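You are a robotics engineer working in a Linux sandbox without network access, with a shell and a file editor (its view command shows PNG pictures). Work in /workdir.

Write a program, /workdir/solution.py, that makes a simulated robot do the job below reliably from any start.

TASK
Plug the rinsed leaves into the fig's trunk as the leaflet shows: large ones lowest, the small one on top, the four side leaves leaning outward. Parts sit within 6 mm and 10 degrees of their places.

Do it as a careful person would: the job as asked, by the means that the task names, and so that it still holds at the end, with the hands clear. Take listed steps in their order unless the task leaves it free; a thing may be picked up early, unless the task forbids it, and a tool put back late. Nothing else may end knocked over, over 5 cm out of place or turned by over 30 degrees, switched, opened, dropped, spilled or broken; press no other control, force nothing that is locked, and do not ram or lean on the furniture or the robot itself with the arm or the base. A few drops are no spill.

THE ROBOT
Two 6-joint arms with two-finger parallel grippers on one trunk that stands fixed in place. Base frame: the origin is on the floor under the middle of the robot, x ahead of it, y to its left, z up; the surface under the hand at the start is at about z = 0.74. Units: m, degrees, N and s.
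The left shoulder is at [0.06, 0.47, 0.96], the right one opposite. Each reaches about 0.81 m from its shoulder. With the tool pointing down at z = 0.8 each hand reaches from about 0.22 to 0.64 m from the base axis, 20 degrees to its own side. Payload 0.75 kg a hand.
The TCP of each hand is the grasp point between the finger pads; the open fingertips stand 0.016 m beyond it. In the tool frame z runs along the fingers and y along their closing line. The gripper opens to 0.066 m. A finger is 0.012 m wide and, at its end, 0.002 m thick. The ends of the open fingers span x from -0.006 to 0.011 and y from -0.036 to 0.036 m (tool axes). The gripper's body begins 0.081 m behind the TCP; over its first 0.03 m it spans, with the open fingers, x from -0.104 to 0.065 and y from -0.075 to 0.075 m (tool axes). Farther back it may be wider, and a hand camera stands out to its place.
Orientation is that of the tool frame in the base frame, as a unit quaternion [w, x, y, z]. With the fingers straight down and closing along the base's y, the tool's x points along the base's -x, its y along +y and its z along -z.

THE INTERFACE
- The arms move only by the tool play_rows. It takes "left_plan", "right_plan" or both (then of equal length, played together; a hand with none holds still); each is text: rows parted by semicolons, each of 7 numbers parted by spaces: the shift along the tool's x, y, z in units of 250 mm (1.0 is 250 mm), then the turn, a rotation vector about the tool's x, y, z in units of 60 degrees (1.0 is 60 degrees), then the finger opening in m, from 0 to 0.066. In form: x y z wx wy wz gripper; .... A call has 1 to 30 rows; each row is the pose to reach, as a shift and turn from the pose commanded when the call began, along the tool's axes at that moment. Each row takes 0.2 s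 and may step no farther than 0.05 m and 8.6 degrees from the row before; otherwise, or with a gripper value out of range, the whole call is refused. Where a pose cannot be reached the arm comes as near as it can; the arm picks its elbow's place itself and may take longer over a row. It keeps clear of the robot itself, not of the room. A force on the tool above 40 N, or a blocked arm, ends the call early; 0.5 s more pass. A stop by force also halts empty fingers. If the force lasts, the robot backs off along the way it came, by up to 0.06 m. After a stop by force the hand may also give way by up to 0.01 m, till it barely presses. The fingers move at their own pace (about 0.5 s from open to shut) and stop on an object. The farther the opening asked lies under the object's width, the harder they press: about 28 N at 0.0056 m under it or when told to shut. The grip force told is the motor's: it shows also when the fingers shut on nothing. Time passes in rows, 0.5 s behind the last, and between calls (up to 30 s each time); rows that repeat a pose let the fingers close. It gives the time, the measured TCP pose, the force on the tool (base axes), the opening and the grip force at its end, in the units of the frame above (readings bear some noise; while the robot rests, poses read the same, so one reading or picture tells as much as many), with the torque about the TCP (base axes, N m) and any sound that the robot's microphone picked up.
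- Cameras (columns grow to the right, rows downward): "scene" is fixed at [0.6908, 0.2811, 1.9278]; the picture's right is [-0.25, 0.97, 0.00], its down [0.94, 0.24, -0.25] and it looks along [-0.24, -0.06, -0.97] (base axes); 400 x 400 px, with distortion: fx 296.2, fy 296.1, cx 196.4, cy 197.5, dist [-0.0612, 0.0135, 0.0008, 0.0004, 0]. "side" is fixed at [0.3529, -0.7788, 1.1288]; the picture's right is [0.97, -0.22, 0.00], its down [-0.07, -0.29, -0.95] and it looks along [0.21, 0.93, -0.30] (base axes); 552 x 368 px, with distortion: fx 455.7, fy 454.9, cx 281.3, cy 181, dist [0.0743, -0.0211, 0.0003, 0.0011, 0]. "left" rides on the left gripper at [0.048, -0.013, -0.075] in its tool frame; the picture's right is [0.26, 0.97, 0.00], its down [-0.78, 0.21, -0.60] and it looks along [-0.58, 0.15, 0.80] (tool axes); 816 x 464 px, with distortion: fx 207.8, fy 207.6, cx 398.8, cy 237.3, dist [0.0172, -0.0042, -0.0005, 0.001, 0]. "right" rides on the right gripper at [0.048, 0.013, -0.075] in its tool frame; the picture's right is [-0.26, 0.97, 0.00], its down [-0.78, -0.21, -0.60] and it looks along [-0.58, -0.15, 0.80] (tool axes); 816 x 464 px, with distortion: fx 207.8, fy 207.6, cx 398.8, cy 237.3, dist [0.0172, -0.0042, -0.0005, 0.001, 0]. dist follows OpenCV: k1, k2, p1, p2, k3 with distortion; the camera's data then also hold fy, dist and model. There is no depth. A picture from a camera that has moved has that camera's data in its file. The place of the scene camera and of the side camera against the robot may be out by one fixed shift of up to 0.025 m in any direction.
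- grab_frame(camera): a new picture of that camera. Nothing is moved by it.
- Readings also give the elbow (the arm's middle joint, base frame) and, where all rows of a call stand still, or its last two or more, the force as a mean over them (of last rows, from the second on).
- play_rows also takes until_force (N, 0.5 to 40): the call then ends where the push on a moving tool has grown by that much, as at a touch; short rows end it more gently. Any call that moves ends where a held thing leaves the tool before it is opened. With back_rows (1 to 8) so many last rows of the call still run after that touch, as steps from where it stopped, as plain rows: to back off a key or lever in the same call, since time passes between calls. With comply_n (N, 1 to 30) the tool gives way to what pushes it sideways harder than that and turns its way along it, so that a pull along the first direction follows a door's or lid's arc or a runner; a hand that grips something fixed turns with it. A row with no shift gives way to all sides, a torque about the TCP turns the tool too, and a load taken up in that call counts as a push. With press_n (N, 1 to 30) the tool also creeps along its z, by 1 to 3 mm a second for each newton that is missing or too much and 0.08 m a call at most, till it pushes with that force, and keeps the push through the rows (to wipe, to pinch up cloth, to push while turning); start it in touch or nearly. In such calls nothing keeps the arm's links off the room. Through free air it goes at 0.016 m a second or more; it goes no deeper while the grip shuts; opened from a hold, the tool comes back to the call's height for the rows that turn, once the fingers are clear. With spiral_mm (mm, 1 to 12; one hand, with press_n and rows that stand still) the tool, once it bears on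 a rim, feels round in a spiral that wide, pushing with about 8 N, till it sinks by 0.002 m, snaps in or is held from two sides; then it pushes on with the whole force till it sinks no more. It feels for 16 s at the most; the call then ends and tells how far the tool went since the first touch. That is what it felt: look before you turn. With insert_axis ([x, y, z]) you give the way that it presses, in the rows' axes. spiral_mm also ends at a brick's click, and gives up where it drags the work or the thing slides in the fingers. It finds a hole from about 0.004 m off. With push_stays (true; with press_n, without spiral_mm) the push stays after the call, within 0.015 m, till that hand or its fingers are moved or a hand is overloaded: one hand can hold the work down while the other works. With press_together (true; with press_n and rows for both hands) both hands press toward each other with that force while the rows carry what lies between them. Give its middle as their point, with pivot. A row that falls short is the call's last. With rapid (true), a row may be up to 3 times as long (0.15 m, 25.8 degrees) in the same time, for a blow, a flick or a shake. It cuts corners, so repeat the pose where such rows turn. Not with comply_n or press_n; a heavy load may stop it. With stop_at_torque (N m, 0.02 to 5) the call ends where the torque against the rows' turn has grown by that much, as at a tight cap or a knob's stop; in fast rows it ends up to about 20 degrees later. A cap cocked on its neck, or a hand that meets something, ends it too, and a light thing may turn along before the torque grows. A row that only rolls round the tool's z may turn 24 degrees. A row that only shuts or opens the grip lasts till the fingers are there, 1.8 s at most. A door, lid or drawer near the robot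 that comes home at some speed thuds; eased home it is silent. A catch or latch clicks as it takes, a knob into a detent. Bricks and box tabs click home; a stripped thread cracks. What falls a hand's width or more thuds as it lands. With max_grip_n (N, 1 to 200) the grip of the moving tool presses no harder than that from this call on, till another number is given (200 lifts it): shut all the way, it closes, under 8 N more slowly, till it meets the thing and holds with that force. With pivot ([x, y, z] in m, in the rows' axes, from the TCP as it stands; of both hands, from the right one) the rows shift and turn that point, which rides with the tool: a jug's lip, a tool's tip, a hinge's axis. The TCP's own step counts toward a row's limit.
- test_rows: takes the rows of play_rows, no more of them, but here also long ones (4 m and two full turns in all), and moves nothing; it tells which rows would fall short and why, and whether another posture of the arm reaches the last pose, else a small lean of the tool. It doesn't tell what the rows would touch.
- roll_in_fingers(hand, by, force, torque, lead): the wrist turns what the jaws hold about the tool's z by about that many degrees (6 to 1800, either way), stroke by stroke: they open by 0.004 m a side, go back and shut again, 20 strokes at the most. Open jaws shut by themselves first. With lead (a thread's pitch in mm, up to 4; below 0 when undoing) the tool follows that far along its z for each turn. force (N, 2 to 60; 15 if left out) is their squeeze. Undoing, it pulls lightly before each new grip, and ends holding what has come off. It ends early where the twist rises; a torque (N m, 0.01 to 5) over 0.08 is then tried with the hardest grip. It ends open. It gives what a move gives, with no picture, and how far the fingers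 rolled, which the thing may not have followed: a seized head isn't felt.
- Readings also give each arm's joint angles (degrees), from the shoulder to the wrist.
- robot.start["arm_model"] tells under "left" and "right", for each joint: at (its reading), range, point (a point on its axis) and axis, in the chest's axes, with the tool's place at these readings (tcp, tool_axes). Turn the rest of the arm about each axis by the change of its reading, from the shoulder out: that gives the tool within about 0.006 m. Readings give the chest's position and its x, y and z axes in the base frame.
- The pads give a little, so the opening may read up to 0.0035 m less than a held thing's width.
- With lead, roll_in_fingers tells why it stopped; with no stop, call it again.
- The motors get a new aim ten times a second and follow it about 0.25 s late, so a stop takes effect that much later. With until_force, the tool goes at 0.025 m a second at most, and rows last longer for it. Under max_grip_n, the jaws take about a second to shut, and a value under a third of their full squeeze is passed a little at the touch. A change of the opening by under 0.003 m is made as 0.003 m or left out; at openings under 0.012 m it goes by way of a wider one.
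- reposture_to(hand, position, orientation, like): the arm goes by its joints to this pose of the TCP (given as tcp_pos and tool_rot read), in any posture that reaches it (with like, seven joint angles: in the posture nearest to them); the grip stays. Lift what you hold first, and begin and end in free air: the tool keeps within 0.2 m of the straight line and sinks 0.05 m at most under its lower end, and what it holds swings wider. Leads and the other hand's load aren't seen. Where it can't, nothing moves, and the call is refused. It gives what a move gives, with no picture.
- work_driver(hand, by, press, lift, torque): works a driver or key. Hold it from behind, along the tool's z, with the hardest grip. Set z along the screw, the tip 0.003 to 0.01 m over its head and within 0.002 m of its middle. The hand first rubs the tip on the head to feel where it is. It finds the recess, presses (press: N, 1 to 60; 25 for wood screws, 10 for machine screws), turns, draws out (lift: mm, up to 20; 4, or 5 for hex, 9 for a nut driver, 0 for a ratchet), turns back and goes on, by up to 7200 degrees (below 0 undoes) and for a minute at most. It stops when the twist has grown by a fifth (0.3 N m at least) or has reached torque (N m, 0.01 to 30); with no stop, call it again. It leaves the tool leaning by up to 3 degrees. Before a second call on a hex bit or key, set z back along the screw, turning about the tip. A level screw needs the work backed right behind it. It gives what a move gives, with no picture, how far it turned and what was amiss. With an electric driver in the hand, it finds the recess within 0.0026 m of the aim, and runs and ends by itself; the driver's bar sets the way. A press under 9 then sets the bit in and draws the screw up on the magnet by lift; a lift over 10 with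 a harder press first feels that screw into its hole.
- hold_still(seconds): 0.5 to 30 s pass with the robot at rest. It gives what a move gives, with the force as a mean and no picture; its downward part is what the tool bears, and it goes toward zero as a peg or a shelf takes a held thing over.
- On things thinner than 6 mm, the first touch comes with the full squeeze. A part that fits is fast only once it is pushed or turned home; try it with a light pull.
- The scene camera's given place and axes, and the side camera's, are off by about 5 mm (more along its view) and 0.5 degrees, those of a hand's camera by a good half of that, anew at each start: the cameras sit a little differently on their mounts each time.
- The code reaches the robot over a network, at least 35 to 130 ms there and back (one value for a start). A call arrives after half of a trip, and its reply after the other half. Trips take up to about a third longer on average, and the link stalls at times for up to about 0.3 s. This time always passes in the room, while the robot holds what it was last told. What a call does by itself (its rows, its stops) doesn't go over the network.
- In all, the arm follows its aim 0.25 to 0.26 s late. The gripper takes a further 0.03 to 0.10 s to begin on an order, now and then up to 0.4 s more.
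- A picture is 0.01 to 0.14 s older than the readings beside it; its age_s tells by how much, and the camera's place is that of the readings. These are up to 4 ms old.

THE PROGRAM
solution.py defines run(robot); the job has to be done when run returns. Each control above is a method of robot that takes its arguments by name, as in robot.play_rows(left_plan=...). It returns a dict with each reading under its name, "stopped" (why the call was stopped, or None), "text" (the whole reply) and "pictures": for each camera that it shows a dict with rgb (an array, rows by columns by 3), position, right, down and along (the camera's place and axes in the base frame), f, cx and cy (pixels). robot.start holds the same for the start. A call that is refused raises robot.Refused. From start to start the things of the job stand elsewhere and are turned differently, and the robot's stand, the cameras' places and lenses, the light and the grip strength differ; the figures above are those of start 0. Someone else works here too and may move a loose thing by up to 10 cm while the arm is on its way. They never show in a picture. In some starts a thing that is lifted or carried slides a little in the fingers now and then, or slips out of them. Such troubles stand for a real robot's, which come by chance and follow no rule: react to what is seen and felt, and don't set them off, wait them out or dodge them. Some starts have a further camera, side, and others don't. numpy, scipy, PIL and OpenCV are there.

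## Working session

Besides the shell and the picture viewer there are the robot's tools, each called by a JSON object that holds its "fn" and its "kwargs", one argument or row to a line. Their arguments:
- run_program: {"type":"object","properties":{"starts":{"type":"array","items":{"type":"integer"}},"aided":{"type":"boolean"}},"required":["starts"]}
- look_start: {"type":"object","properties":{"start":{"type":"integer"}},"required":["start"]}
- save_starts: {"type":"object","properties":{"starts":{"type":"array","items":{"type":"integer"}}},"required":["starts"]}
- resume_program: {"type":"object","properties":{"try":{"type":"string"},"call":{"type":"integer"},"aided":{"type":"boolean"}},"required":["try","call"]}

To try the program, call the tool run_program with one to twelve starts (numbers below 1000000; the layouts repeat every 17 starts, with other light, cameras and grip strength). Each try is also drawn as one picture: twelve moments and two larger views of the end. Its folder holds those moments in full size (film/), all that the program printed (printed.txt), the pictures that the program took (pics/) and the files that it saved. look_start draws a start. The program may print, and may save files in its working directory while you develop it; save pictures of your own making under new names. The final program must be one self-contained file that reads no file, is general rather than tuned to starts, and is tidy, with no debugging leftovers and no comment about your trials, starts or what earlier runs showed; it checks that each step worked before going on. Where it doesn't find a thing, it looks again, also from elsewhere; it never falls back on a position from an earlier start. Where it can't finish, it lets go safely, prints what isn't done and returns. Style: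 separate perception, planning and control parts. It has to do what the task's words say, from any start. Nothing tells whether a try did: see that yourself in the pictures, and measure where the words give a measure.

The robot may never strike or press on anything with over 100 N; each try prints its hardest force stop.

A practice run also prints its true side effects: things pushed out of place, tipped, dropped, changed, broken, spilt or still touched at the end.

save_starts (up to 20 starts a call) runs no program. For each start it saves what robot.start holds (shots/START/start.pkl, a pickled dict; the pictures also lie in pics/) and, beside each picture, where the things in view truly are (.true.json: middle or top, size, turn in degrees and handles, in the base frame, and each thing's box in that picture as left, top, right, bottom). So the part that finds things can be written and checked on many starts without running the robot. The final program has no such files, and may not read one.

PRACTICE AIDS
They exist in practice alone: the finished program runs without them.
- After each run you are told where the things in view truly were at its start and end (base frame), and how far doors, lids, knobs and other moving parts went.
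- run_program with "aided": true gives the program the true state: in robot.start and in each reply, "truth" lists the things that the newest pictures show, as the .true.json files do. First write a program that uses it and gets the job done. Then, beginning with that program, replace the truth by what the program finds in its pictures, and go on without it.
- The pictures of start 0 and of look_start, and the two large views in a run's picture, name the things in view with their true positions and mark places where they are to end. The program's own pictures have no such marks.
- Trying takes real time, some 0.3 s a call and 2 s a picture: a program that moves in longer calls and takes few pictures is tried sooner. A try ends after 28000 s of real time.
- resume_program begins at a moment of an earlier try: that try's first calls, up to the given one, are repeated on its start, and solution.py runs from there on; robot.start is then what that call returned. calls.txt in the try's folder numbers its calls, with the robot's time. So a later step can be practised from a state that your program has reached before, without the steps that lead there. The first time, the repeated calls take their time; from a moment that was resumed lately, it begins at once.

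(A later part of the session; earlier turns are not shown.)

View /workdir/tmp/a.png

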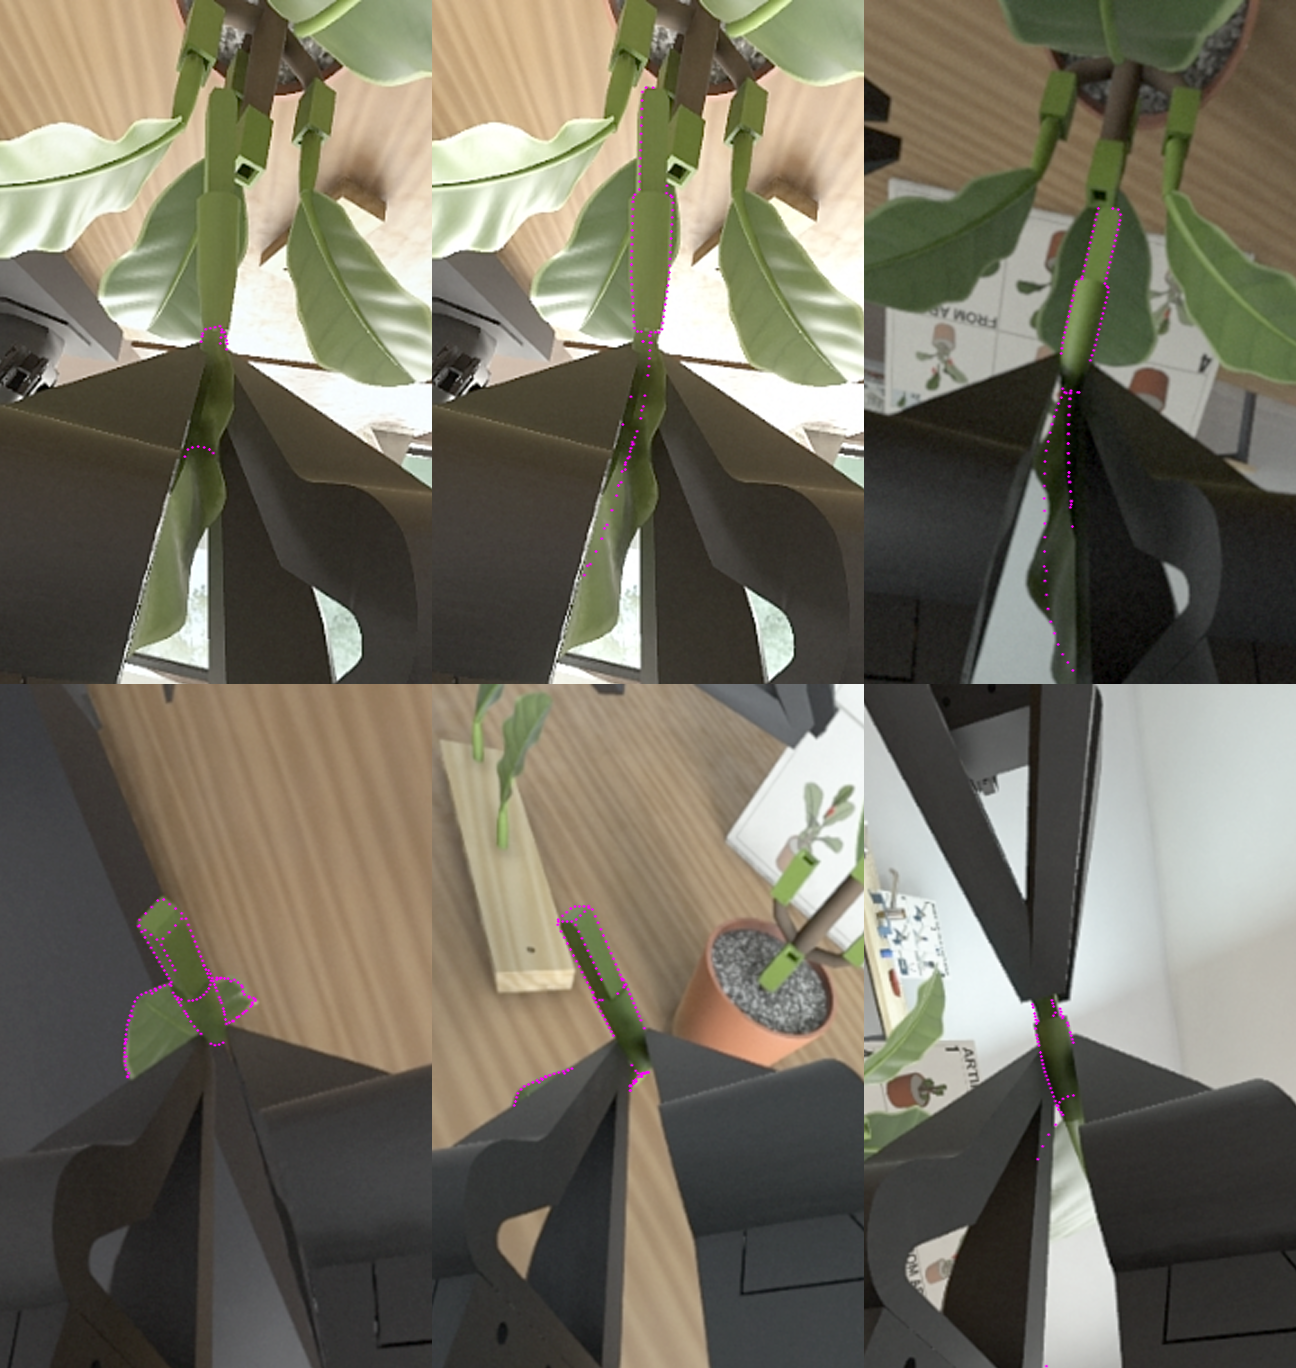

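```bash
cd /workdir && wc -l src/*.py && cat build.sh dev/ed.py && cat src/g_work.py
```

```text
  168 src/a_geom.py
  177 src/b_models.py
  188 src/c_vision.py
  302 src/d_world.py
  416 src/e_plan.py
  133 src/f_arm.py
  512 src/g_work.py
 1896 total
#!/bin/bash
cd /workdir; if [ "$1" = final ]; then cat src/*.py > solution.py; else cat src/*.py dev/tail.py "$@" > solution.py; fi; python3 -m py_compile solution.py
import os; os.chdir('/workdir')
def sub(p,a,b):
    s=open(p).read(); assert a in s,(p,a); open(p,'w').write(s.replace(a,b))
def cut(p,a,b,new):
    s=open(p).read(); i=s.index(a); j=s.index(b,i) if b else len(s); open(p,'w').write(s[:i]+new+s[j:])
A,B,C,D,E,F,G=['src/'+n for n in sorted(os.listdir('src')) if n.endswith('.py')][:7]


# ==================================================================== control: the job

class Worker:
    """Does the job step by step, and checks each step with the cameras and the fingers."""

    MOST_STEPS, MOST_TRIES = 50, 12  # in all, and for one thing

    def __init__(self, robot):
        self.robot, self.world = robot, World()
        self.arms, self.mounts = {}, {}
        self.home = None  # where the pot stood before it was carried off
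        self.tries = collections.Counter()  # for each thing
        self.setbacks = 0  # failed steps in a row in which no leaf was taken up or lost
        for name, camera in self.world.cameras.items():
            T = Picture(robot.start["pictures"][name]).pose
            if name in HANDS:
                self.arms[name] = Arm(robot, name, self.world, self.arms)
                self.mounts[name] = inv(tool_pose(robot.start, name)) @ T
                self.world.place(camera, self.world.hands[name], self.mounts[name], spread(3, 0.4))
            else:
                self.world.place(camera, None, T, spread(15, 0.6))

    # ---------------------------------------------------------------- looking

    def picture(self, name):
        picture = Picture(self.robot.grab_frame(camera=name)["pictures"][name])
        if name in HANDS:
            self.arms[name].sharpen(picture.pose @ inv(self.mounts[name]), 0.2 * DEG)
            for body in (self.world.hands[name], *self.world.riders(self.world.hands[name])):
                self.world.loosen(body, spread(0.2, 0.15))
        return picture

    def look(self, name, *bodies, **terms):
        """Corrects the estimates of the bodies by a new picture. Returns those that it showed."""
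        picture = self.picture(name)
        return [body for body in bodies if self.world.fit(name, picture, body, **terms)]

    def watch(self, names, *bodies, **terms):
        """Looks at the bodies with these cameras; each must show in one of them."""
        hands, seen = self.world.hands, []
        for name in names:
            others = [hands[other] for other in names if other != name and self.world.pot not in bodies]
            seen += self.look(name, *bodies, *others, **terms)
        for body in bodies:
            if body not in seen:
                raise Trouble(f"the {body.name} is not where it was expected")

    def view(self, name, points, nearest, **wishes):
        """Brings an empty hand to where its camera sees these points. Returns whether there is such a place."""
        world, arm = self.world, self.arms[name]
        if world.riders(arm.hand) or (T := plan_view(world, name, points, nearest, **wishes)) is None:
            return False
        if path := Room(world, name, WIDE).route(arm.q, arm.posture(T)):
            arm.follow(path, 30 * MM, WIDE)
        return bool(path)

    def check_hold(self, leaf):
        """Looks how a leaf sits in the fingers, since it may have slid on the way."""
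        name = self.world.holder(leaf)
        if self.world.fit(name, picture := self.picture(name), leaf) is False:
            self.world.seek_in_hand(name, picture, leaf)

    def set_up(self):
        """Finds out from its own fingers how each camera sits, and brings the hands out of the way."""
        for name, arm in self.arms.items():
            for opening in (WIDE, NARROW):
                arm.grip(opening)
                self.look(name, arm.hand, least=0.5)
        waiting = list(HANDS)
        for shift in np.array([[0, 0, 0], [0, 0, 0], [0, 0, 50], [40, 0, 0], [40, 0, 80]]) * MM:
            for name in list(waiting):
                with contextlib.suppress(Trouble):
                    self.arms[name].reposture(pose(shift) @ rest_pose(name))
                    waiting.remove(name)
        if waiting:
            raise Trouble(f"the {waiting[0]} arm cannot take up its working posture")

    def survey(self):
        """Checks that the pot and the blocks are where they were, and seeks them where they are not."""
        world, picture = self.world, self.picture("scene")
        bodies = [world.pot] + [block for block in world.blocks if block not in world.lost or world.riders(block)]
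        missing = [body for body in bodies if body in world.lost or world.fit("scene", picture, body, 0.55) is False]
        if missing and any([self.rest(name) for name in HANDS]):
            picture = self.picture("scene")
        for body in missing:
            if body not in world.lost and world.fit("scene", picture, body, 0.55):
                continue
            needed = body is world.pot or world.riders(body)
            if not world.seek("scene", picture, body, [[0.5, 0]], [0.27, 0.5]) and needed:
                self.search(body)
        if np.isinf(world.limit):
            world.limit = max(body.pose[0, 3] for body in bodies) + 0.13
            middle = np.mean([block.pose[1, 3] for block in world.blocks])
            for leaf in world.leaves:
                leaf.hand = "left" if leaf.parent.pose[1, 3] > middle else "right"

    def search(self, body, spots=()):
        """Seeks a lost thing with the hand cameras: first at these spots, then all over the table."""
        world, fallen = self.world, body in self.world.leaves
        for x, y, *_ in [*spots, *itertools.product((0.45, 0.28, 0.6), (0, 0.2, -0.2, 0.38, -0.38))]:
            spot = np.array([x, y, TABLE + 15 * MM])
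            for name in HANDS if y > 0 else HANDS[::-1]:
                if self.view(name, corners(spot, [40 * MM, 40 * MM, 0]), 0.19 if fallen else 0.36, pitches=(45, 85)):
                    picture = self.picture(name)
                    centres, reach = (world.greenery(name, picture)[1][:4], 0.04) if fallen else ([spot], 0.13)
                    if world.seek(name, picture, body, centres, [reach, reach]):
                        return
                    self.rest(name)
                    break
        raise Trouble(f"the {body.name} is nowhere to be seen")

    def find_fallen(self, leaf):
        """Finds a fallen leaf roughly from above, and then exactly with a hand camera that sees it from the side."""
        world, picture = self.world, self.picture("scene")
        world.lose(leaf)
        spots = world.greenery("scene", picture)[1]
        if world.seek("scene", picture, leaf, spots[:12], [0.04, 0.04]):
            rough, points = leaf.pose, apply(leaf.pose, np.r_[[-UP * PEG], midrib_of(leaf.size, [0, 0.5, 1])[0] * MM])
            world.lose(leaf)
            for name in (HANDS if rough[1, 3] > 0 else HANDS[::-1]) * 2:
                if self.view(name, points, 0.18, pitches=(35, 85), across=unit(points[-1] - points[0])):
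                    if world.seek(name, self.picture(name), leaf, [points[2]], [0.03, 0.03], [rough]):
                        return
                    self.rest(name)
        self.search(leaf, spots[:3])

    # ---------------------------------------------------------------- moving

    def travel(self, name, T, opening=None):
        """Moves a hand through free air; the other hand makes way if it has to."""
        arm, other = self.arms[name], other_hand(name)
        goal = arm.posture(T)
        for last_try in (False, True):
            room = Room(self.world, name, opening)
            path = room.route(arm.q, goal) if room.clearance(goal) > (MM if last_try else 12 * MM) else None
            if path:
                return arm.follow(path, 30 * MM, opening)
            if not last_try and not self.world.riders(self.world.hands[other]):
                self.rest(other)
        raise Trouble(f"there is no free way for the {name} arm")

    def rest(self, name):
        """Brings a hand out of the way. Returns whether it had to move."""
        arm = self.arms[name]
        if np.less(gap(arm.hand.pose, rest_pose(name)), (40 * MM, 15 * DEG)).all():
            return False
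        path = Room(self.world, name).route(arm.q, arm.posture(rest_pose(name)))
        if not path:
            raise Trouble(f"there is no free way back for the {name} arm")
        arm.follow(path, 30 * MM)
        return True

    def take(self, name, body, G, opening, cameras, landmark):
        """Brings the fingers round a body at the grip G, guided by pictures of a landmark, and shuts them."""
        arm = self.arms[name]
        self.travel(name, backed(body.pose @ G, STANDOFF), opening)
        for way in (35 * MM, 16 * MM, 0):
            self.watch(cameras, landmark, least=0.5 if way > 20 * MM else 0.4, afar=way > 20 * MM)
            arm.glide(backed(body.pose @ G, way))
            arm.settle(backed(body.pose @ G, way), PAD, spread(2, 2.5))
        for _ in range(3):
            self.watch(cameras, landmark, least=0.3)
            if not arm.settle(body.pose @ G, PAD, spread(1.3, 1.8)):
                break
        arm.grip(0)
        if not arm.holds():
            self.let_go(name, opening, STANDOFF)
            if body in self.world.leaves and not self.world.holder(body) and not self.look(name, body, least=0.5):
                self.world.lose(body)
            raise Trouble(f"the {name} hand missed the {body.name}")
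        self.world.place(body, arm.hand, inv(arm.hand.pose) @ body.pose, spread(1.5, 3))

    def let_go(self, name, opening, way):
        arm = self.arms[name]
        T = arm.hand.pose
        arm.grip(opening)
        arm.glide(backed(T, way / 2), 6 * MM)
        arm.glide(backed(T, way))

    def withdraw(self, name):
        """Gets a hand out of wherever a failed step has left it."""
        world, arm = self.world, self.arms[name]
        for leaf in world.riders(arm.hand):
            if not arm.holds():
                world.lose(leaf)
        if not world.riders(arm.hand) and arm.asked < NARROW:
            arm.grip(NARROW)
        room, T = Room(world, name), arm.hand.pose
        if room.least([T]) < 15 * MM:
            ways = [[backed(T, way * MM) for way in (8, 20, 35, 60)], [raised(T, way * MM) for way in (8, 20, 30, 45)],
                    [raised(T, 20 * MM), *(backed(raised(T, 30 * MM), way * MM) for way in (0, 20, 60))]]
            ways = [way for way in ways if arm.hand.ease(way) > 0]
            for goal in max(ways, key=lambda way: sum(min(room.least([T]), 10 * MM) for T in way), default=[])[1::2]:
                arm.glide(goal, 6 * MM, free=False)
        self.rest(name)
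        arm.reposture(rest_pose(name))

    def recover(self):
        for name in sorted(HANDS, key=lambda name: len(self.world.riders(self.world.hands[name]))) * 2:
            with contextlib.suppress(Trouble):
                self.withdraw(name)

    # ---------------------------------------------------------------- the steps of the job

    def carry_pot(self, holds, goal):
        """Lifts the pot a little by its top socket, and sets it down at the goal."""
        world, pot = self.world, self.world.pot
        _, (_, name, G) = plan_carrying(world, holds, goal)
        arm = self.arms[name]
        self.rest(other_hand(name))
        self.take(name, pot, G, AJAR, [name], pot)
        self.home = pot.pose if self.home is None else self.home
        start, goal = arm.hand.pose, goal @ inv(pot.local)
        try:
            for rise in np.arange(16, 44, 4) * MM:
                arm.glide(raised(start, rise), free=False)
                if arm.hand.pose[2, 3] > start[2, 3] + 2 * MM:
                    break
            arm.glide(raised(goal, rise), 8 * MM, free=False)
            arm.glide(raised(arm.hand.pose, start[2, 3] - arm.hand.pose[2, 3] - 2 * MM), 4 * MM, free=False)
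        finally:
            world.stand(pot, pot.pose, 6, 4)
            self.let_go(name, AJAR, STANDOFF)
        self.watch([name], pot, least=0.5)

    def bring_pot_near(self, waiting):
        """Carries the pot, if need be, to where the arms reach the sockets of these leaves, or of the first few."""
        world, pot = self.world, self.world.pot
        for leaves in (waiting[:count] for count in range(len(waiting), 0, -1)):
            if (present := workability(world, leaves, pot.pose)) > 0.4:
                return
            holds = pot_holds(world)
            merit, goal = plan_workplace(world, leaves, pot.pose if self.home is None else self.home, holds)
            if merit > (0.5 if leaves[1:] else max(present, 0)):
                return self.carry_pot(holds, goal)

    def draw(self, leaf, G):
        """Draws a leaf out of its block with this grip."""
        world, name, arm, block, hole = self.world, leaf.hand, self.arms[leaf.hand], leaf.parent, leaf.local
        self.take(name, leaf, G, NARROW + 4 * MM, [name], block)
        start = arm.hand.pose
        arm.glide(raised(start, PEG + 15 * MM), 5 * MM)
        picture = self.picture(name)
        world.fit(name, picture, leaf)
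        if world.fit(name, picture, block) is False and arm.holds():
            arm.glide(start, 4 * MM, free=False)
            world.place(leaf, block, hole, spread(0, 0))
            world.stand(block, block.pose, 8, 8)
            self.let_go(name, NARROW + 4 * MM, STANDOFF)
            raise Trouble(f"the {leaf.name} did not come out of its hole")

    def pick_up(self, leaf):
        """Picks a leaf up from wherever it lies, with either hand; one that lies badly is shoved elsewhere first."""
        world = self.world
        if not leaf.parent:
            self.find_fallen(leaf)
        merit, option = plan_picking(world, leaf)
        if not leaf.parent and (merit < 0.1 or self.setbacks >= 3) and (shove := plan_shoving(world, leaf))[0] > 0:
            return self.shove(leaf, *shove[1][1:])
        if merit <= 0:
            raise Trouble(f"the {leaf.name} lies out of reach")
        _, name, G, plugger = option
        self.take(name, leaf, G, NARROW + 4 * MM, [name], leaf)
        leaf.hand = plugger
        self.arms[name].glide(raised(self.arms[name].hand.pose, 50 * MM), 6 * MM)
        world.loosen(leaf, spread(2, 8))
        self.check_hold(leaf)

    def shove(self, leaf, name, T, way):
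        """Shoves a leaf along the table with the fingertips."""
        arm = self.arms[name]
        self.travel(name, raised(T, STANDOFF), NARROW)
        self.look(name, leaf, least=0.5)
        self.world.lose(leaf)
        arm.glide(T, 6 * MM, free=False)
        arm.glide(pose(way) @ T, 5 * MM, free=False)
        arm.glide(raised(pose(way) @ T, STANDOFF))
        self.rest(name)

    def lay_down(self, leaf):
        """Lays a leaf on the table, or lets go of it where it is if there is no way there."""
        world, name = self.world, self.world.holder(leaf)
        with contextlib.suppress(Trouble):
            merit, T = plan_laying(world, leaf)
            if merit > 0:
                self.travel(name, raised(T, STANDOFF))
                self.arms[name].glide(T)
        world.place(leaf, None, leaf.pose, spread(10, 20))
        with contextlib.suppress(Trouble):
            self.arms[name].grip(AJAR)

    def hand_over(self, leaf, grips):
        """Passes a leaf to the other hand, which takes it with one of these grips unless it has slid on the way."""
        giver = self.world.holder(leaf)
        if not grips:
            self.lay_down(leaf)
            raise Trouble(f"the grip on the {leaf.name} left no room for the other hand")
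        merit, option = plan_meeting(self.world, leaf, giver, grips)
        if merit <= 0:
            raise Trouble(f"there is no room to pass the {leaf.name} from hand to hand")
        self.travel(giver, option[0] @ inv(leaf.local))
        self.check_hold(leaf)
        if gap(option[0], leaf.pose)[1] > 20 * DEG or not sharing(leaf, [option[1]]):
            return
        self.take(other_hand(giver), leaf, option[1], NARROW + 2 * MM, HANDS, leaf)
        self.let_go(giver, NARROW + 4 * MM, STANDOFF)
        self.watch(HANDS, leaf)

    def regrip(self, leaf, seats):
        """Passes a leaf to and fro until the hand that is to plug it in has a grip that serves. Returns the seat."""
        world, pot = self.world, self.world.pot
        for _ in range(8):
            if world.holder(leaf) != leaf.hand:
                wanted = [(merit, G) for merit, G in plugging_grips(leaf.size) if sharing(leaf, [G])]
                merit, option = plan_plugging(world, leaf, seats, pot.pose, wanted, []) if wanted else (0, None)
                self.hand_over(leaf, [option[2]] if merit > 0 else sharing(leaf, [G for _, G in DRAWING_GRIPS]))
                continue
            seat = max(seats, key=lambda seat: grip_merit(world, leaf, seat))
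            if grip_merit(world, leaf, seat) > 0.2:
                return seat
            self.hand_over(leaf, sharing(leaf, PEG_GRIPS[0]) or sharing(leaf, PEG_GRIPS[1]))
        raise Trouble(f"no grip on the {leaf.name} serves for plugging it in")

    def line_up(self, leaf, seat):
        """Carries a leaf over its socket and has the other hand watch. Returns the cameras that see the socket."""
        world, pot, name, helper = self.world, self.world.pot, leaf.hand, other_hand(leaf.hand)
        self.travel(name, plugging_poses(pot.pose @ seat @ inv(leaf.local))[0])
        for way, rise in ((25 * MM, 12 * MM), (0, 8 * MM)):
            self.watch([name], pot, least=0.5, afar=way > 0)
            self.check_hold(leaf)
            if grip_merit(world, leaf, seat) <= 0:
                raise Trouble(f"the grip on the {leaf.name} no longer serves")
            self.arms[name].glide(backed(raised(pot.pose @ seat @ inv(leaf.local), PEG + rise), way))
        mouth = apply(pot.pose @ seat, corners([0, 0, 4 * MM], [3 * MM, 3 * MM, 10 * MM]))
        across = unit(mouth.mean(0) - world.cameras[name].pose[:3, 3])
        helped = any(self.view(helper, mouth, nearest, across=across) for nearest in (0.12, 0.12, 0.18, 0.18, 0.24))
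        return [name, helper] if helped else [name]

    def enter(self, leaf, seat, cameras):
        """Dips the peg into the socket's mouth; after misses it aims off against them, and along a widening spiral."""
        world, pot, arm = self.world, self.world.pot, self.arms[leaf.hand]

        def tip():
            return apply(inv(pot.pose @ seat) @ leaf.pose, -UP * PEG)

        bias = np.zeros(3)
        for misses in range(9):
            spiral = rot(UP * misses * 137 * DEG) @ AHEAD * max(misses - 2, 0) ** 0.5 * MM
            for _ in range(3):
                self.watch(cameras, pot, leaf)
                point = apply(leaf.local, -UP * PEG)
                aim = pot.pose @ seat @ pose(bias + spiral + UP * PEG) @ inv(leaf.local)
                poised = arm.dipped(arm.posture(aim), point, -np.clip(tip()[2], 3 * MM, 4.5 * MM))
                if not arm.settle(arm.hand.links(poised)[0], point, spread([0.75, 0.75, 2.5], 3)):
                    break
            arm.follow([arm.dipped(arm.q, point, tip()[2] + 7 * MM)], 3 * MM, free=False)
            world.loosen(pot, spread([1, 1, 0.1], 0.4))
            world.loosen(leaf, spread(0.4, 1.5))
            self.watch(cameras, pot, leaf)
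            if tip()[2] < -1.5 * MM and length(tip()[:2]) < 2.5 * MM:
                return
            bias = np.clip(0.7 * bias - 0.5 * (tip() - spiral), -1.5 * MM, 1.5 * MM) * [1, 1, 0]
            arm.follow([arm.dipped(arm.q, point, tip()[2] - 5 * MM)], 5 * MM, free=False)
        raise Trouble(f"the peg of the {leaf.name} does not find its socket")

    def push_home(self, leaf, seat, cameras):
        """Pushes a peg that has entered its socket all the way down, lets go, and looks how the leaf sits."""
        world, pot, arm = self.world, self.world.pot, self.arms[leaf.hand]
        goal = pot.pose @ seat @ inv(leaf.local)
        for push in (3, 8, 14):
            arm.glide(raised(goal, -push * MM), 3 * MM, free=False)
            if arm.hand.pose[2, 3] < goal[2, 3] + 1.2 * MM:
                break
        arm.glide(arm.hand.pose)
        world.place(leaf, pot, seat, spread([0.4, 0.4, 3], 3))
        world.stand(pot, pot.pose, 2, 2)
        self.let_go(leaf.hand, NARROW, STANDOFF)
        if not [name for name in cameras if leaf in self.look(name, pot, leaf, least=0.5)]:
            self.inspect([leaf])

    def inspect(self, leaves):
        """Looks at leaves on the trunk from up to three places each; one that shows from none of them has fallen."""
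        world, pot = self.world, self.world.pot
        for leaf in leaves:
            points = apply(leaf.pose, leaf.shape.cloud[::40])
            for name in (leaf.hand, other_hand(leaf.hand), leaf.hand):
                if self.view(name, points, 0.18) and leaf in self.look(name, pot, leaf, least=0.5):
                    break
            else:
                if not self.look("scene", leaf, least=0.5):
                    world.lose(leaf)

    def plant(self, leaf):
        """Does what is still needed to get a leaf into its socket."""
        world, pot = self.world, self.world.pot
        if leaf.parent is pot:
            seat = world.seat_of(leaf)
            merit, option = plan_plugging(world, leaf, [seat], pot.pose, away=[])
            if merit <= 0:
                raise Trouble(f"the {leaf.name} sits badly and is out of reach")
            self.take(leaf.hand, leaf, option[2], NARROW, [leaf.hand], pot)
            return self.push_home(leaf, seat, [leaf.hand])
        if not leaf.parent:
            return self.pick_up(leaf)
        waiting = [leaf] + [other for other in self.pending() if other is not leaf and other.parent is not pot]
        self.bring_pot_near(waiting)
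        merit, seats = plan_seats(world, [other for other in waiting if other.size == leaf.size], pot.pose)
        seats = seats[:1] if seats[1:] and merit > 0.2 else free_seats(world, leaf.size)
        if leaf.parent in world.blocks:
            merit, option = plan_drawing(world, leaf, pot.pose, seats)
            if merit <= 0:
                return self.pick_up(leaf)
            self.draw(leaf, option[1])
        seat = self.regrip(leaf, seats)
        cameras = self.line_up(leaf, seat)
        self.enter(leaf, seat, cameras)
        self.push_home(leaf, seat, cameras)

    def push_pot(self, name, T, way):
        """Pushes the pot along the table, cradled between the tips of the open fingers."""
        world, pot, arm = self.world, self.world.pot, self.arms[name]
        held = inv(pot.pose) @ T
        self.rest(other_hand(name))
        self.travel(name, backed(T, STANDOFF), WIDE)
        for distance in (30 * MM, 8 * MM):
            self.watch([name], pot, least=0.5, afar=distance > 20 * MM)
            arm.glide(backed(pot.pose @ held, distance))
        start = arm.hand.pose
        try:
            arm.glide(pose(way) @ pot.pose @ held, 5 * MM, free=False)
        finally:
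            world.stand(pot, pose(arm.hand.pose[:3, 3] - start[:3, 3] - unit(way) * 8 * MM) @ pot.pose, 6, 8)
        arm.glide(backed(arm.hand.pose, STANDOFF))
        self.watch([name], pot, least=0.5)

    def put_pot_back(self):
        """Pushes the pot toward its first place; it is carried where it has to be turned as well."""
        world = self.world
        if astray(world.pot.pose, self.home)[1] < 15 * DEG and (push := plan_push(world, self.home)):
            return self.push_pot(*push)
        holds = pot_holds(world)
        merit, goal = plan_workplace(world, [], self.home, holds)
        if merit <= 0:
            raise Trouble("the pot can be neither pushed nor carried back")
        self.carry_pot(holds, goal)

    def undone(self):
        return [leaf for leaf in self.world.leaves if not self.world.is_seated(leaf)]

    def pending(self):
        return [leaf for leaf in self.undone() if self.tries[leaf] < self.MOST_TRIES]

    def pot_is_back(self):
        return self.home is None or np.less(astray(self.world.pot.pose, self.home), (40 * MM, 22 * DEG)).all()

    def advance(self):
        """Does the next step of the job. Returns whether nothing was left to do."""
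        world = self.world
        self.survey()
        held = world.held()
        if held and (held not in self.pending() or self.setbacks >= 3):
            self.lay_down(held)
            self.recover()
        elif self.pending():
            leaf = held or self.pending()[0]
            self.tries[leaf] += 1
            self.plant(leaf)
        elif not self.pot_is_back() and self.tries[world.pot] < self.MOST_TRIES:
            self.tries[world.pot] += 1
            self.put_pot_back()
        else:
            for name in HANDS:
                self.rest(name)
            seen = self.look("scene", *world.riders(world.pot), least=0.5)
            self.inspect([leaf for leaf in world.riders(world.pot) if leaf not in seen or leaf in self.undone()])
            return not self.pending()
        return False

    def leave(self):
        """Lays down whatever is still in a hand, and brings the hands clear."""
        for leaf in filter(self.world.holder, self.world.leaves):
            self.lay_down(leaf)
        self.recover()

    def work(self):
        self.set_up()
        for _ in range(self.MOST_STEPS):
            held = self.world.held()
            try:
                if self.advance():
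                    return
                self.setbacks = 0
            except (Trouble, np.linalg.LinAlgError) as trouble:
                print(f"Trying again: {trouble}.")
                self.recover()
                self.setbacks = self.setbacks + 1 if self.world.held() is held else 0


def run(robot):
    worker = Worker(robot)
    try:
        worker.work()
    except Trouble as trouble:
        print(f"Giving up: {trouble}.")
    finally:
        worker.leave()
        for leaf in worker.undone():
            print(f"Not done: the {leaf.name} is not plugged in.")
        if not worker.pot_is_back():
            print("Not done: the pot is not back at its place.")
```

```bash
cd /workdir && cat src/f_arm.py src/d_world.py
```

```text
# ==================================================================== control: the arms

def tool_pose(reply, name):
    w, x, y, z = reply[name + "_tool_rot"]
    return pose(reply[name + "_tcp_pos"], Rotation.from_quat([x, y, z, w]).as_matrix())


class Arm:
    """Drives one arm along joint paths, aiming past each goal by as much as weight and friction hold it back."""

    FRICTION = np.array([0.11, 0.74, 0.38, 0.15, 0.18, 0.2]) * DEG
    SAG = np.array([0, 2.2, 1.65, 4.6, 1.5, 0]) * DEG  # per metre of lever
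    JITTER = np.array([0.1, 0.16, 0.17, 0.22, 0.19, 0.25]) * DEG

    def __init__(self, robot, name, world, arms):
        self.robot, self.name, self.world, self.arms = robot, name, world, arms
        self.hand, self.chain = world.hands[name], Chain(name)
        self.read(robot.start)
        self.aim, self.asked = self.q, self.opening
        self.leads = np.array([-self.FRICTION, self.FRICTION])

    def read(self, reply):
        self.q, self.opening = np.delete(reply[self.name + "_joint angles"], 2) * DEG, reply[self.name + "_width"]
        self.sharpen(tool_pose(reply, self.name), 0.04 * DEG)

    def sharpen(self, T, doubt):
        """Corrects the joints' readings, which are off by about doubt, by a reading of the tool's pose."""
        weight = 1 / spread(0.1, 0.06)
        J, rest = self.chain.jacobian(self.q) * weight[:, None], step_of(inv(self.chain.tool(self.q)) @ T)
        self.q = self.q + np.linalg.solve(J.T @ J + np.eye(6) / doubt ** 2, J.T @ (rest * weight))
        self.world.note_arm(self.name, self.q, self.opening)

    def call(self, control, **arguments):
        """Calls one of the robot's controls, and reads both arms from its reply."""
        try:
            reply = getattr(self.robot, control)(**arguments)
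        except self.robot.Refused as refusal:
            raise Trouble(f"the {self.name} arm refused a move: {refusal}") from None
        for arm in self.arms.values():
            arm.read(reply)
        return reply

    def play(self, aims, opening=None):
        """Plays one row for each aim of the joints."""
        self.asked = self.asked if opening is None else opening
        for first in range(0, len(aims), 30):
            batch, start = aims[first:first + 30], inv(self.chain.tool(self.aim))
            steps = [step_of(start @ self.chain.tool(q)) / spread(250, 60) for q in batch]
            rows = ";".join(" ".join(f"{value:.6f}" for value in (*step, self.asked)) for step in steps)
            reply = self.call("play_rows", **{self.name + "_plan": rows})
            self.aim = batch[-1]
            if reply["stopped"] or "short" in reply["text"]:
                self.aim = self.q
                raise Trouble(f"the {self.name} arm was stopped: {reply['stopped'] or 'it fell short'}")

    def reposture(self, T):
        q = self.chain.joints(T)
        x, y, z, w = Rotation.from_matrix(T[:3, :3]).as_quat().tolist()
        self.call("reposture_to", hand=self.name, position=T[:3, 3].tolist(), orientation=[w, x, y, z],
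                  like=np.insert(q / DEG, 2, 0).tolist())
        self.aim = q

    def sag(self, q):
        T, axes, points = self.chain.links(q)
        return self.SAG * np.cross(axes, backed(T, 0.1)[:3, 3] - points)[:, 2]

    def follow(self, path, pace, opening=None, free=True):
        """Moves through postures by at most pace a row. A move through free air refines the friction estimates."""
        last, way, aims = self.q, np.zeros(6), [self.aim]
        for q in path:
            way = np.where(np.abs(q - last) > 0.03 * DEG, np.sign(q - last), way)
            lead = self.leads.mean(0) + way * (self.leads[1] - self.leads[0]) / 2
            first, goal = last + lead + self.sag(last), q + lead + self.sag(q)
            aims += self.rows(aims[-1], first, 30 * MM) + self.rows(first, goal, pace)
            last = q
        self.play(aims[1:] + aims[-1:] * 2, opening)
        if free:
            if np.greater(gap(self.chain.tool(last), self.chain.tool(self.q)), (18 * MM, 4 * DEG)).any():
                raise Trouble(f"the {self.name} arm is being held back")
            lag = np.clip(last - self.q, -0.6 * DEG, 0.6 * DEG) * (way != 0)
            usual = np.array([-self.FRICTION, self.FRICTION])
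            self.leads = np.clip(self.leads + lag * np.where([way < 0, way > 0], 0.25, 0.15), usual - DEG, usual + DEG)

    def rows(self, start, goal, pace):
        """Aims from start to goal, so many that no row is longer than pace or turns by much."""
        samples = [self.chain.tool(q) for q in np.linspace(start, goal, 6)]
        shift, turn = 5 * np.max([gap(A, B) for A, B in zip(samples, samples[1:])], 0)
        count = int(np.ceil(max(shift / pace, turn / min(7.5 * DEG, pace / MM * 0.3 * DEG + DEG)) - 1e-3))
        return list(np.linspace(start, goal, count + 1)[1:])

    def posture(self, T):
        if self.chain.leeway(q := self.hand.joints(T)) < -4 * DEG:
            raise Trouble(f"the {self.name} arm cannot reach that far")
        return q

    def glide(self, T, pace=10 * MM, opening=None, free=True):
        """Moves the hand along a straight line."""
        start = self.hand.pose
        count = int(max(np.divide(gap(start, T), (25 * MM, 8 * DEG)))) + 1
        path = [self.posture(between(start, T, (k + 1) / count)) for k in range(count)]
        if np.abs(np.diff([self.q, *path], axis=0)).max() > 60 * DEG:
            raise Trouble(f"the {self.name} wrist would have to turn over")
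        self.follow(path, pace, opening, free)

    def settle(self, T, point, tolerance, tries=8):
        """Trims a point of the hand, and its axes, with as few joints as will do. Returns whether it had to."""
        for attempt in range(tries):
            now = self.hand.pose
            turn = np.kron(np.eye(2), now[:3, :3]) @ adjoint(pose(-point)) / tolerance[:, None]
            error = turn @ step_of(inv(now) @ T)
            if length(error) < 1:
                return attempt > 0
            J, options = turn @ self.chain.jacobian(self.q), []
            for moving in np.array(list(itertools.product((0, 1), repeat=6))[1:]):
                used = J * moving
                change = np.linalg.solve(used.T @ used + np.eye(6) / (8 * DEG) ** 2, used.T @ error)
                rest = length(error - J @ change)
                options.append((max(rest, 0.8), rest ** 2 + np.sum((used * self.JITTER) ** 2), tuple(change)))
            self.follow([self.q + min(options)[2]], 10 * MM)
        return True

    def dipped(self, q, point, way):
        """The posture q after the shoulder alone has lowered a point of the hand by this way."""
        arm = apply(self.hand.links(q)[0], point) - self.chain.shoulder
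        return q + np.eye(6)[1] * way / (arm @ rot(UP * self.chain.sign * q[0]) @ AHEAD)

    def holds(self):
        return self.asked == 0 and 2.5 * MM < self.opening < 14 * MM

    def grip(self, opening):
        self.play([self.aim] * 4, opening)


# ==================================================================== perception: where everything is

def spread(shift, turn):
    """Six standard deviations, from millimetres and degrees."""
    return np.r_[np.broadcast_to(shift, 3) * MM, np.broadcast_to(turn, 3) * DEG]


def slipped(T, swing, roll=0, slide=0):
    """The pose T of a held leaf after it has swung about the pads, and rolled and slid along its stem (degrees, mm)."""
    return pose(PAD, rot(LEFT * swing * DEG)) @ pose(-PAD) @ T @ upright(-UP * slide * MM, roll * DEG)


class Body:
    """A thing or a frame, with its estimated pose on its parent; without a parent it is in the base frame."""

    def __init__(self, name, shape=None):
        self.name, self.shape = name, shape
        self.parent, self.local, self.slot = None, np.eye(4), None

    @property
    def pose(self):
        return self.parent.pose @ self.local if self.parent else self.local

    def lineage(self):
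        return [self] + (self.parent.lineage() if self.parent else [])

    def basis(self):
        return np.eye(6)

    def shift(self, step):
        self.local = self.local @ nudge(step)


class Linkage(Body):
    """The end of an arm; what is unknown about it are the errors of its joints' readings."""

    def __init__(self, name):
        super().__init__(name + " arm")
        self.chain, self.readings, self.errors = Chain(name), None, np.zeros(6)

    def basis(self):
        return self.chain.jacobian(self.readings + self.errors)

    def shift(self, step):
        self.errors = self.errors + step
        self.local = self.chain.tool(self.readings + self.errors)


class Hand(Body):
    """A gripper on its linkage. Postures are in terms of the joints' readings, poses are true ones."""

    def joints(self, T):
        q = self.parent.chain.joints(T @ inv(self.local))
        return None if q is None else q - self.parent.errors

    def links(self, q):
        """The hand's pose, the elbow and the wrist in a posture."""
        T, _, points = self.parent.chain.links(q + self.parent.errors)
        return T @ self.local, points[2], points[3]

    def ease(self, poses):
        """1 if the arm passes through these poses with ease; under 0 if it cannot."""
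        ease, last = 1, None
        for q in map(self.joints, poses):
            ease = min(ease, self.parent.chain.leeway(q) / (8 * DEG))
            if ease <= 0 or last is not None and np.abs(q - last).max() > 60 * DEG:
                return -1
            last = q
        return ease


class World:
    """The poses of all things, hands and cameras, kept in one Kalman filter and corrected by pictures."""

    FLOOR = np.diag(spread(0.12, 0.1) ** 2)
    JOINT_ERROR = np.array([0.6, 0.8, 0.8, 1.5, 1.5, 2.5]) * DEG

    def __init__(self):
        self.bodies, self.covariance = [], np.zeros((0, 0))
        self.cameras = {name: self.add(Body(name + " camera")) for name in ("scene", *HANDS)}
        self.hands = {name: self.add(Hand(name + " hand")) for name in HANDS}
        for name, hand in self.hands.items():
            linkage = self.add(Linkage(name))
            self.loosen(linkage, self.JOINT_ERROR)
            self.place(hand, linkage, np.eye(4), spread(2, 1.5))
        self.pot = self.add(Body("pot", pot_shape()))
        self.blocks, self.leaves = [], []
        for name, (half_length, holes) in BLOCKS.items():
            self.blocks.append(self.add(Body(name, block_shape(half_length))))
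            for size, hole in holes.items():
                leaf = self.add(Body(f"{size} leaf of the {name}", leaf_shape(size)))
                leaf.size, leaf.parent = size, self.blocks[-1]
                leaf.local = pose([0, hole * MM, BLOCK_TOP], rot(LEFT * 2 * DEG))
                self.leaves.append(leaf)
        self.leaves.sort(key=lambda leaf: list(SEATS).index(leaf.size))
        self.lost = {self.pot, *self.blocks}
        self.limit = np.inf  # how far ahead the hands may go; the leaflet stands beyond

    def add(self, body):
        body.slot = slice(len(self.covariance), len(self.covariance) + 6)
        self.bodies.append(body)
        self.covariance = np.pad(self.covariance, (0, 6))
        return body

    def loosen(self, body, deviations, frame=np.eye(4)):
        """Makes a body's estimate less certain; the deviations apply in a frame that is given in the body's own."""
        self.covariance[body.slot, body.slot] += adjoint(frame) @ np.diag(deviations ** 2) @ adjoint(frame).T

    def place(self, body, parent, local, deviations, frame=np.eye(4)):
        """Gives a body a fresh estimate on a parent."""
        body.parent, body.local = parent, local
        self.covariance[body.slot] = self.covariance[:, body.slot] = 0
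        self.loosen(body, deviations, frame)

    def note_arm(self, name, readings, opening):
        """Follows an arm's readings; its errors drift as its posture changes."""
        hand = self.hands[name]
        linkage = hand.parent
        if linkage.readings is not None:
            way = np.sqrt(min(length(readings - linkage.readings) / (90 * DEG), 1))
            self.loosen(linkage, self.JOINT_ERROR * 0.5 * way)
            self.loosen(hand, spread(2, 0.8) * way)
        linkage.readings, hand.shape = readings, hand_shape(round(opening, 4))
        linkage.shift(0)

    def riders(self, body):
        return [leaf for leaf in self.leaves if leaf.parent is body]

    def holder(self, leaf):
        return next((name for name, hand in self.hands.items() if leaf.parent is hand), None)

    def held(self):
        return next(filter(self.holder, self.leaves), None)

    def seat_of(self, leaf):
        return min(SEATS[leaf.size], key=lambda seat: gap(seat, inv(self.pot.pose) @ leaf.pose)[1])

    def is_seated(self, leaf):
        shift, turn = gap(self.seat_of(leaf), leaf.local)
        return leaf.parent is self.pot and shift < 3.5 * MM and turn < 8 * DEG

    def lose(self, leaf):
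        self.place(leaf, None, leaf.pose, spread(50, 30))
        self.lost.add(leaf)

    def things(self, without=()):
        return [b for b in self.bodies if b.shape and b not in without and not self.lost.intersection(b.lineage())]

    def scenery(self, frame, bodies):
        return Shape.union([body.shape.moved(inv(frame) @ body.pose) for body in bodies])

    def ensemble(self, name, body):
        """A body with the leaves that a camera takes as part of it. From near, the pot's leaves wobble too much."""
        return [body] + (self.riders(body) if body in self.blocks or name == "scene" else [])

    def relation(self, body, frame):
        """How the body's pose in a frame depends on the filter's state, and its covariance."""
        slopes = np.zeros((6, len(self.covariance)))
        for sign, links in ((1, body.lineage()), (-1, frame.lineage())):
            for link in links:
                slopes[:, link.slot] += sign * adjoint(inv(body.pose) @ link.pose) @ link.basis()
        return slopes, slopes @ self.covariance @ slopes.T + self.FLOOR

    def match(self, name, picture, body):
        """The step that lays the body's outline on the picture, its covariance and support; None if it is hidden."""
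        camera, parts = self.cameras[name], self.ensemble(name, body)
        shape, screens = self.scenery(body.pose, parts), self.scenery(camera.pose, self.things(parts))
        T, prior = inv(camera.pose) @ body.pose, self.relation(body, camera)[1]
        if (outline := Outline(picture, T, shape, screens, most=150)).count < 15:
            return None
        step = outline.search(T, prior)
        if (outline := Outline(picture, T @ nudge(step), shape, screens)).count < 15:
            return None
        return outline.refine(T, prior, step)

    def doubts(self, body, afar):
        """What may have befallen a body unseen: its new pose and deviations, and the gain in fit needed as proof."""
        T, own = body.local, np.eye(4)
        if self.holder(body):
            yield T, [], 0.03
            for swing in (0, 28, -28):
                slid = slipped(T, swing)
                play = [(spread([4, 0.4, 4], [1.5, 12, 1.5]), inv(slid) @ pose(PAD)), (spread(0, [0, 0, 4]), own)]
                yield slid, play, 0.15 if swing else 0.1
        elif body.parent is self.pot:
            yield T, [(spread([0.5, 0.5, 5], 4), own)], 0.12
        elif body.parent:
            yield T, [], 0.12
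        elif body in self.leaves:
            yield T, [(spread(4, 10), own)], 0.12
        else:
            for shift, turn, lead in [(6, 4, 0.06), (25, 8, 0.06)] if afar else [(6, 4, 0.12)]:
                yield T, [(spread([shift, shift, 0.3], [0.3, 0.3, turn]), own)], lead

    def fit(self, name, picture, body, least=0.4, afar=False):
        """Corrects the estimates by the body's outline. Returns whether it was there; None if it is hidden.

        A camera that comes from afar also reckons with the body having been moved in the meantime.
        """
        if not (match := self.match(name, picture, body)):
            return None
        expected, leeway = body.pose, 18 * MM + np.sqrt(np.trace(self.covariance[body.slot, body.slot][:2, :2]))
        covariance, best = self.covariance, (self.covariance, body.local)
        for local, play, lead in list(self.doubts(body, afar)):
            if (bar := max(match[2] + lead, 0.6)) < 0.95:
                self.covariance, body.local = covariance.copy(), local
                for deviations, frame in play:
                    self.loosen(body, deviations, frame)
                if name in HANDS:
                    self.loosen(self.hands[name], spread(2, 1))
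                if (wider := self.match(name, picture, body)) and wider[2] > bar:
                    match, best = wider, (self.covariance, body.local)
        self.covariance, body.local = best
        step, posterior, support = match
        slopes, prior = self.relation(body, self.cameras[name])
        if support < least or step @ np.linalg.solve(prior, step) > 40:
            return False
        gain = self.covariance @ slopes.T @ np.linalg.inv(prior)
        self.covariance = self.covariance - gain @ (prior - posterior) @ gain.T
        self.covariance = (self.covariance + self.covariance.T) / 2
        for other in self.bodies:
            other.shift(gain[other.slot] @ step)
        return bool(not afar or body.parent or gap(expected, body.pose)[0] < leeway)

    def seek_in_hand(self, name, picture, leaf):
        """Searches for a held leaf that has slid far in the fingers. Returns whether it was found."""
        def suppose(T):
            self.place(leaf, leaf.parent, T, spread([4, 1, 4], [4, 12, 4]), inv(T) @ pose(PAD))
            self.loosen(leaf, spread(0, [0, 0, 12]))
            return (self.match(name, picture, leaf) or [0])[-1]

        before = self.covariance.copy(), leaf.local
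        ways = itertools.product(range(-84, 85, 28), range(-50, 51, 25), (-10, 0, 10, 20))
        guesses = [slipped(leaf.local, *way) for way in ways]
        suppose(max(guesses, key=suppose))
        if not (found := self.fit(name, picture, leaf, 0.75)):
            self.covariance, leaf.local = before
        return bool(found)

    def stand(self, body, T, shift, turn):
        """Gives a body a fresh estimate at rest on the table; the deviations are in millimetres and degrees."""
        if body in self.leaves:
            middle = pose(apply(T, body.shape.cloud.mean(0)))
            self.place(body, None, T, spread([shift, shift, 7], turn), inv(T) @ middle)
        else:
            level = upright([*T[:2, 3], TABLE], heading(T))
            self.place(body, None, level, spread([shift, shift, 0.5], [0.3, 0.3, turn]))

    def greenery(self, name, picture):
        """The points over the table at which a picture shows green that no known thing explains, and their clusters."""
        view = self.cameras[name].pose
        points = np.mgrid[0.1:self.limit + 0.05:5 * MM, -0.55:0.55:5 * MM, 0:1][..., 0].T + UP * (TABLE + 15 * MM)
        seen = apply(inv(view), points)
        pixels = picture.pixels(seen)
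        green = np.all((pixels > 0) & (pixels < picture.size), -1) & (seen[..., 2] > 50 * MM)
        green &= picture.greenness(picture.colours(pixels)) > 0.015
        green[green] = np.isinf(self.scenery(view, self.things()).hits(np.zeros(3), seen[green]).min(1))
        density = cv2.GaussianBlur(green.astype(float), (0, 0), 3)
        peaks = (density == cv2.dilate(density, np.ones((15, 15)))) & (density > 0.15)
        return points[green], list(points[peaks][np.argsort(-density[peaks])])

    def guesses(self, name, picture, body, centre, reach):
        """The few poses on the table about a centre that best lay a body's outline on a picture."""
        view, shape = inv(self.cameras[name].pose), self.scenery(body.pose, self.ensemble(name, body))
        centre, leaf = np.r_[centre[:2], TABLE], body in self.leaves
        pitch = max(2 * length(apply(view, centre)) / picture.focal[0], 4 * MM * leaf)
        grid = np.mgrid[-reach[0]:reach[0]:pitch, -reach[1]:reach[1]:pitch, 0:1].reshape(3, -1).T
        turned = [upright([0, 0, 0], yaw * DEG) for yaw in range(0, 360, 10)]
        rests = lying_poses(body.size, 600, 12 * DEG) if leaf else turned
        scored, kept = [], []
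        for T in (pose(centre) @ rest for rest in rests):
            if (outline := Outline(picture, view @ T, shape, most=60)).count >= 15:
                seen = apply(view @ T, outline.points) + (grid @ view[:3, :3].T)[:, None]
                scores = outline.scores(seen, outline.project(view @ T)[1], 2.5) - 0.1 * length(grid)
                scored += [(scores[k], pose(grid[k]) @ T) for k in np.argsort(-scores)[:12]]
        for _, T in sorted(scored, key=lambda entry: -entry[0]):
            if len(kept) < (14 if leaf else 8) and not any(np.less(gap(T, t), (25 * MM, 25 * DEG)).all() for t in kept):
                kept.append(T)
        return kept

    def seek(self, name, picture, body, centres, reach, hints=()):
        """Searches the table about these centres for a body that is turned any way. Returns whether it was found."""
        def merit(T):
            self.stand(body, T, 12, 10)
            step, _, support = self.match(name, picture, body) or (np.zeros(6), None, 0)
            shape = body.shape.moved(T @ nudge(step))
            near = green[length(green - shape.cloud.mean(0)) < 75 * MM]
            return support + 0.5 * np.isfinite(shape.hits(eye, near).min(1)).sum() / (len(near) + 10), T @ nudge(step)

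        self.lost.add(body)
        last, eye, fallen = body.pose, self.cameras[name].pose[:3, 3], body in self.leaves
        green = self.greenery(name, picture)[0] if fallen else np.zeros((0, 3))
        guesses = [T for centre in centres for T in self.guesses(name, picture, body, centre, reach)]
        if checked := [merit(T) for T in [*hints, *guesses]]:
            self.stand(body, max(checked, key=lambda entry: entry[0])[1], 25, 10)
            if self.fit(name, picture, body, 0.68 if fallen else 0.52):
                self.lost.discard(body)
                return True
        self.place(body, None, last, spread(50, 30))
        return False
```

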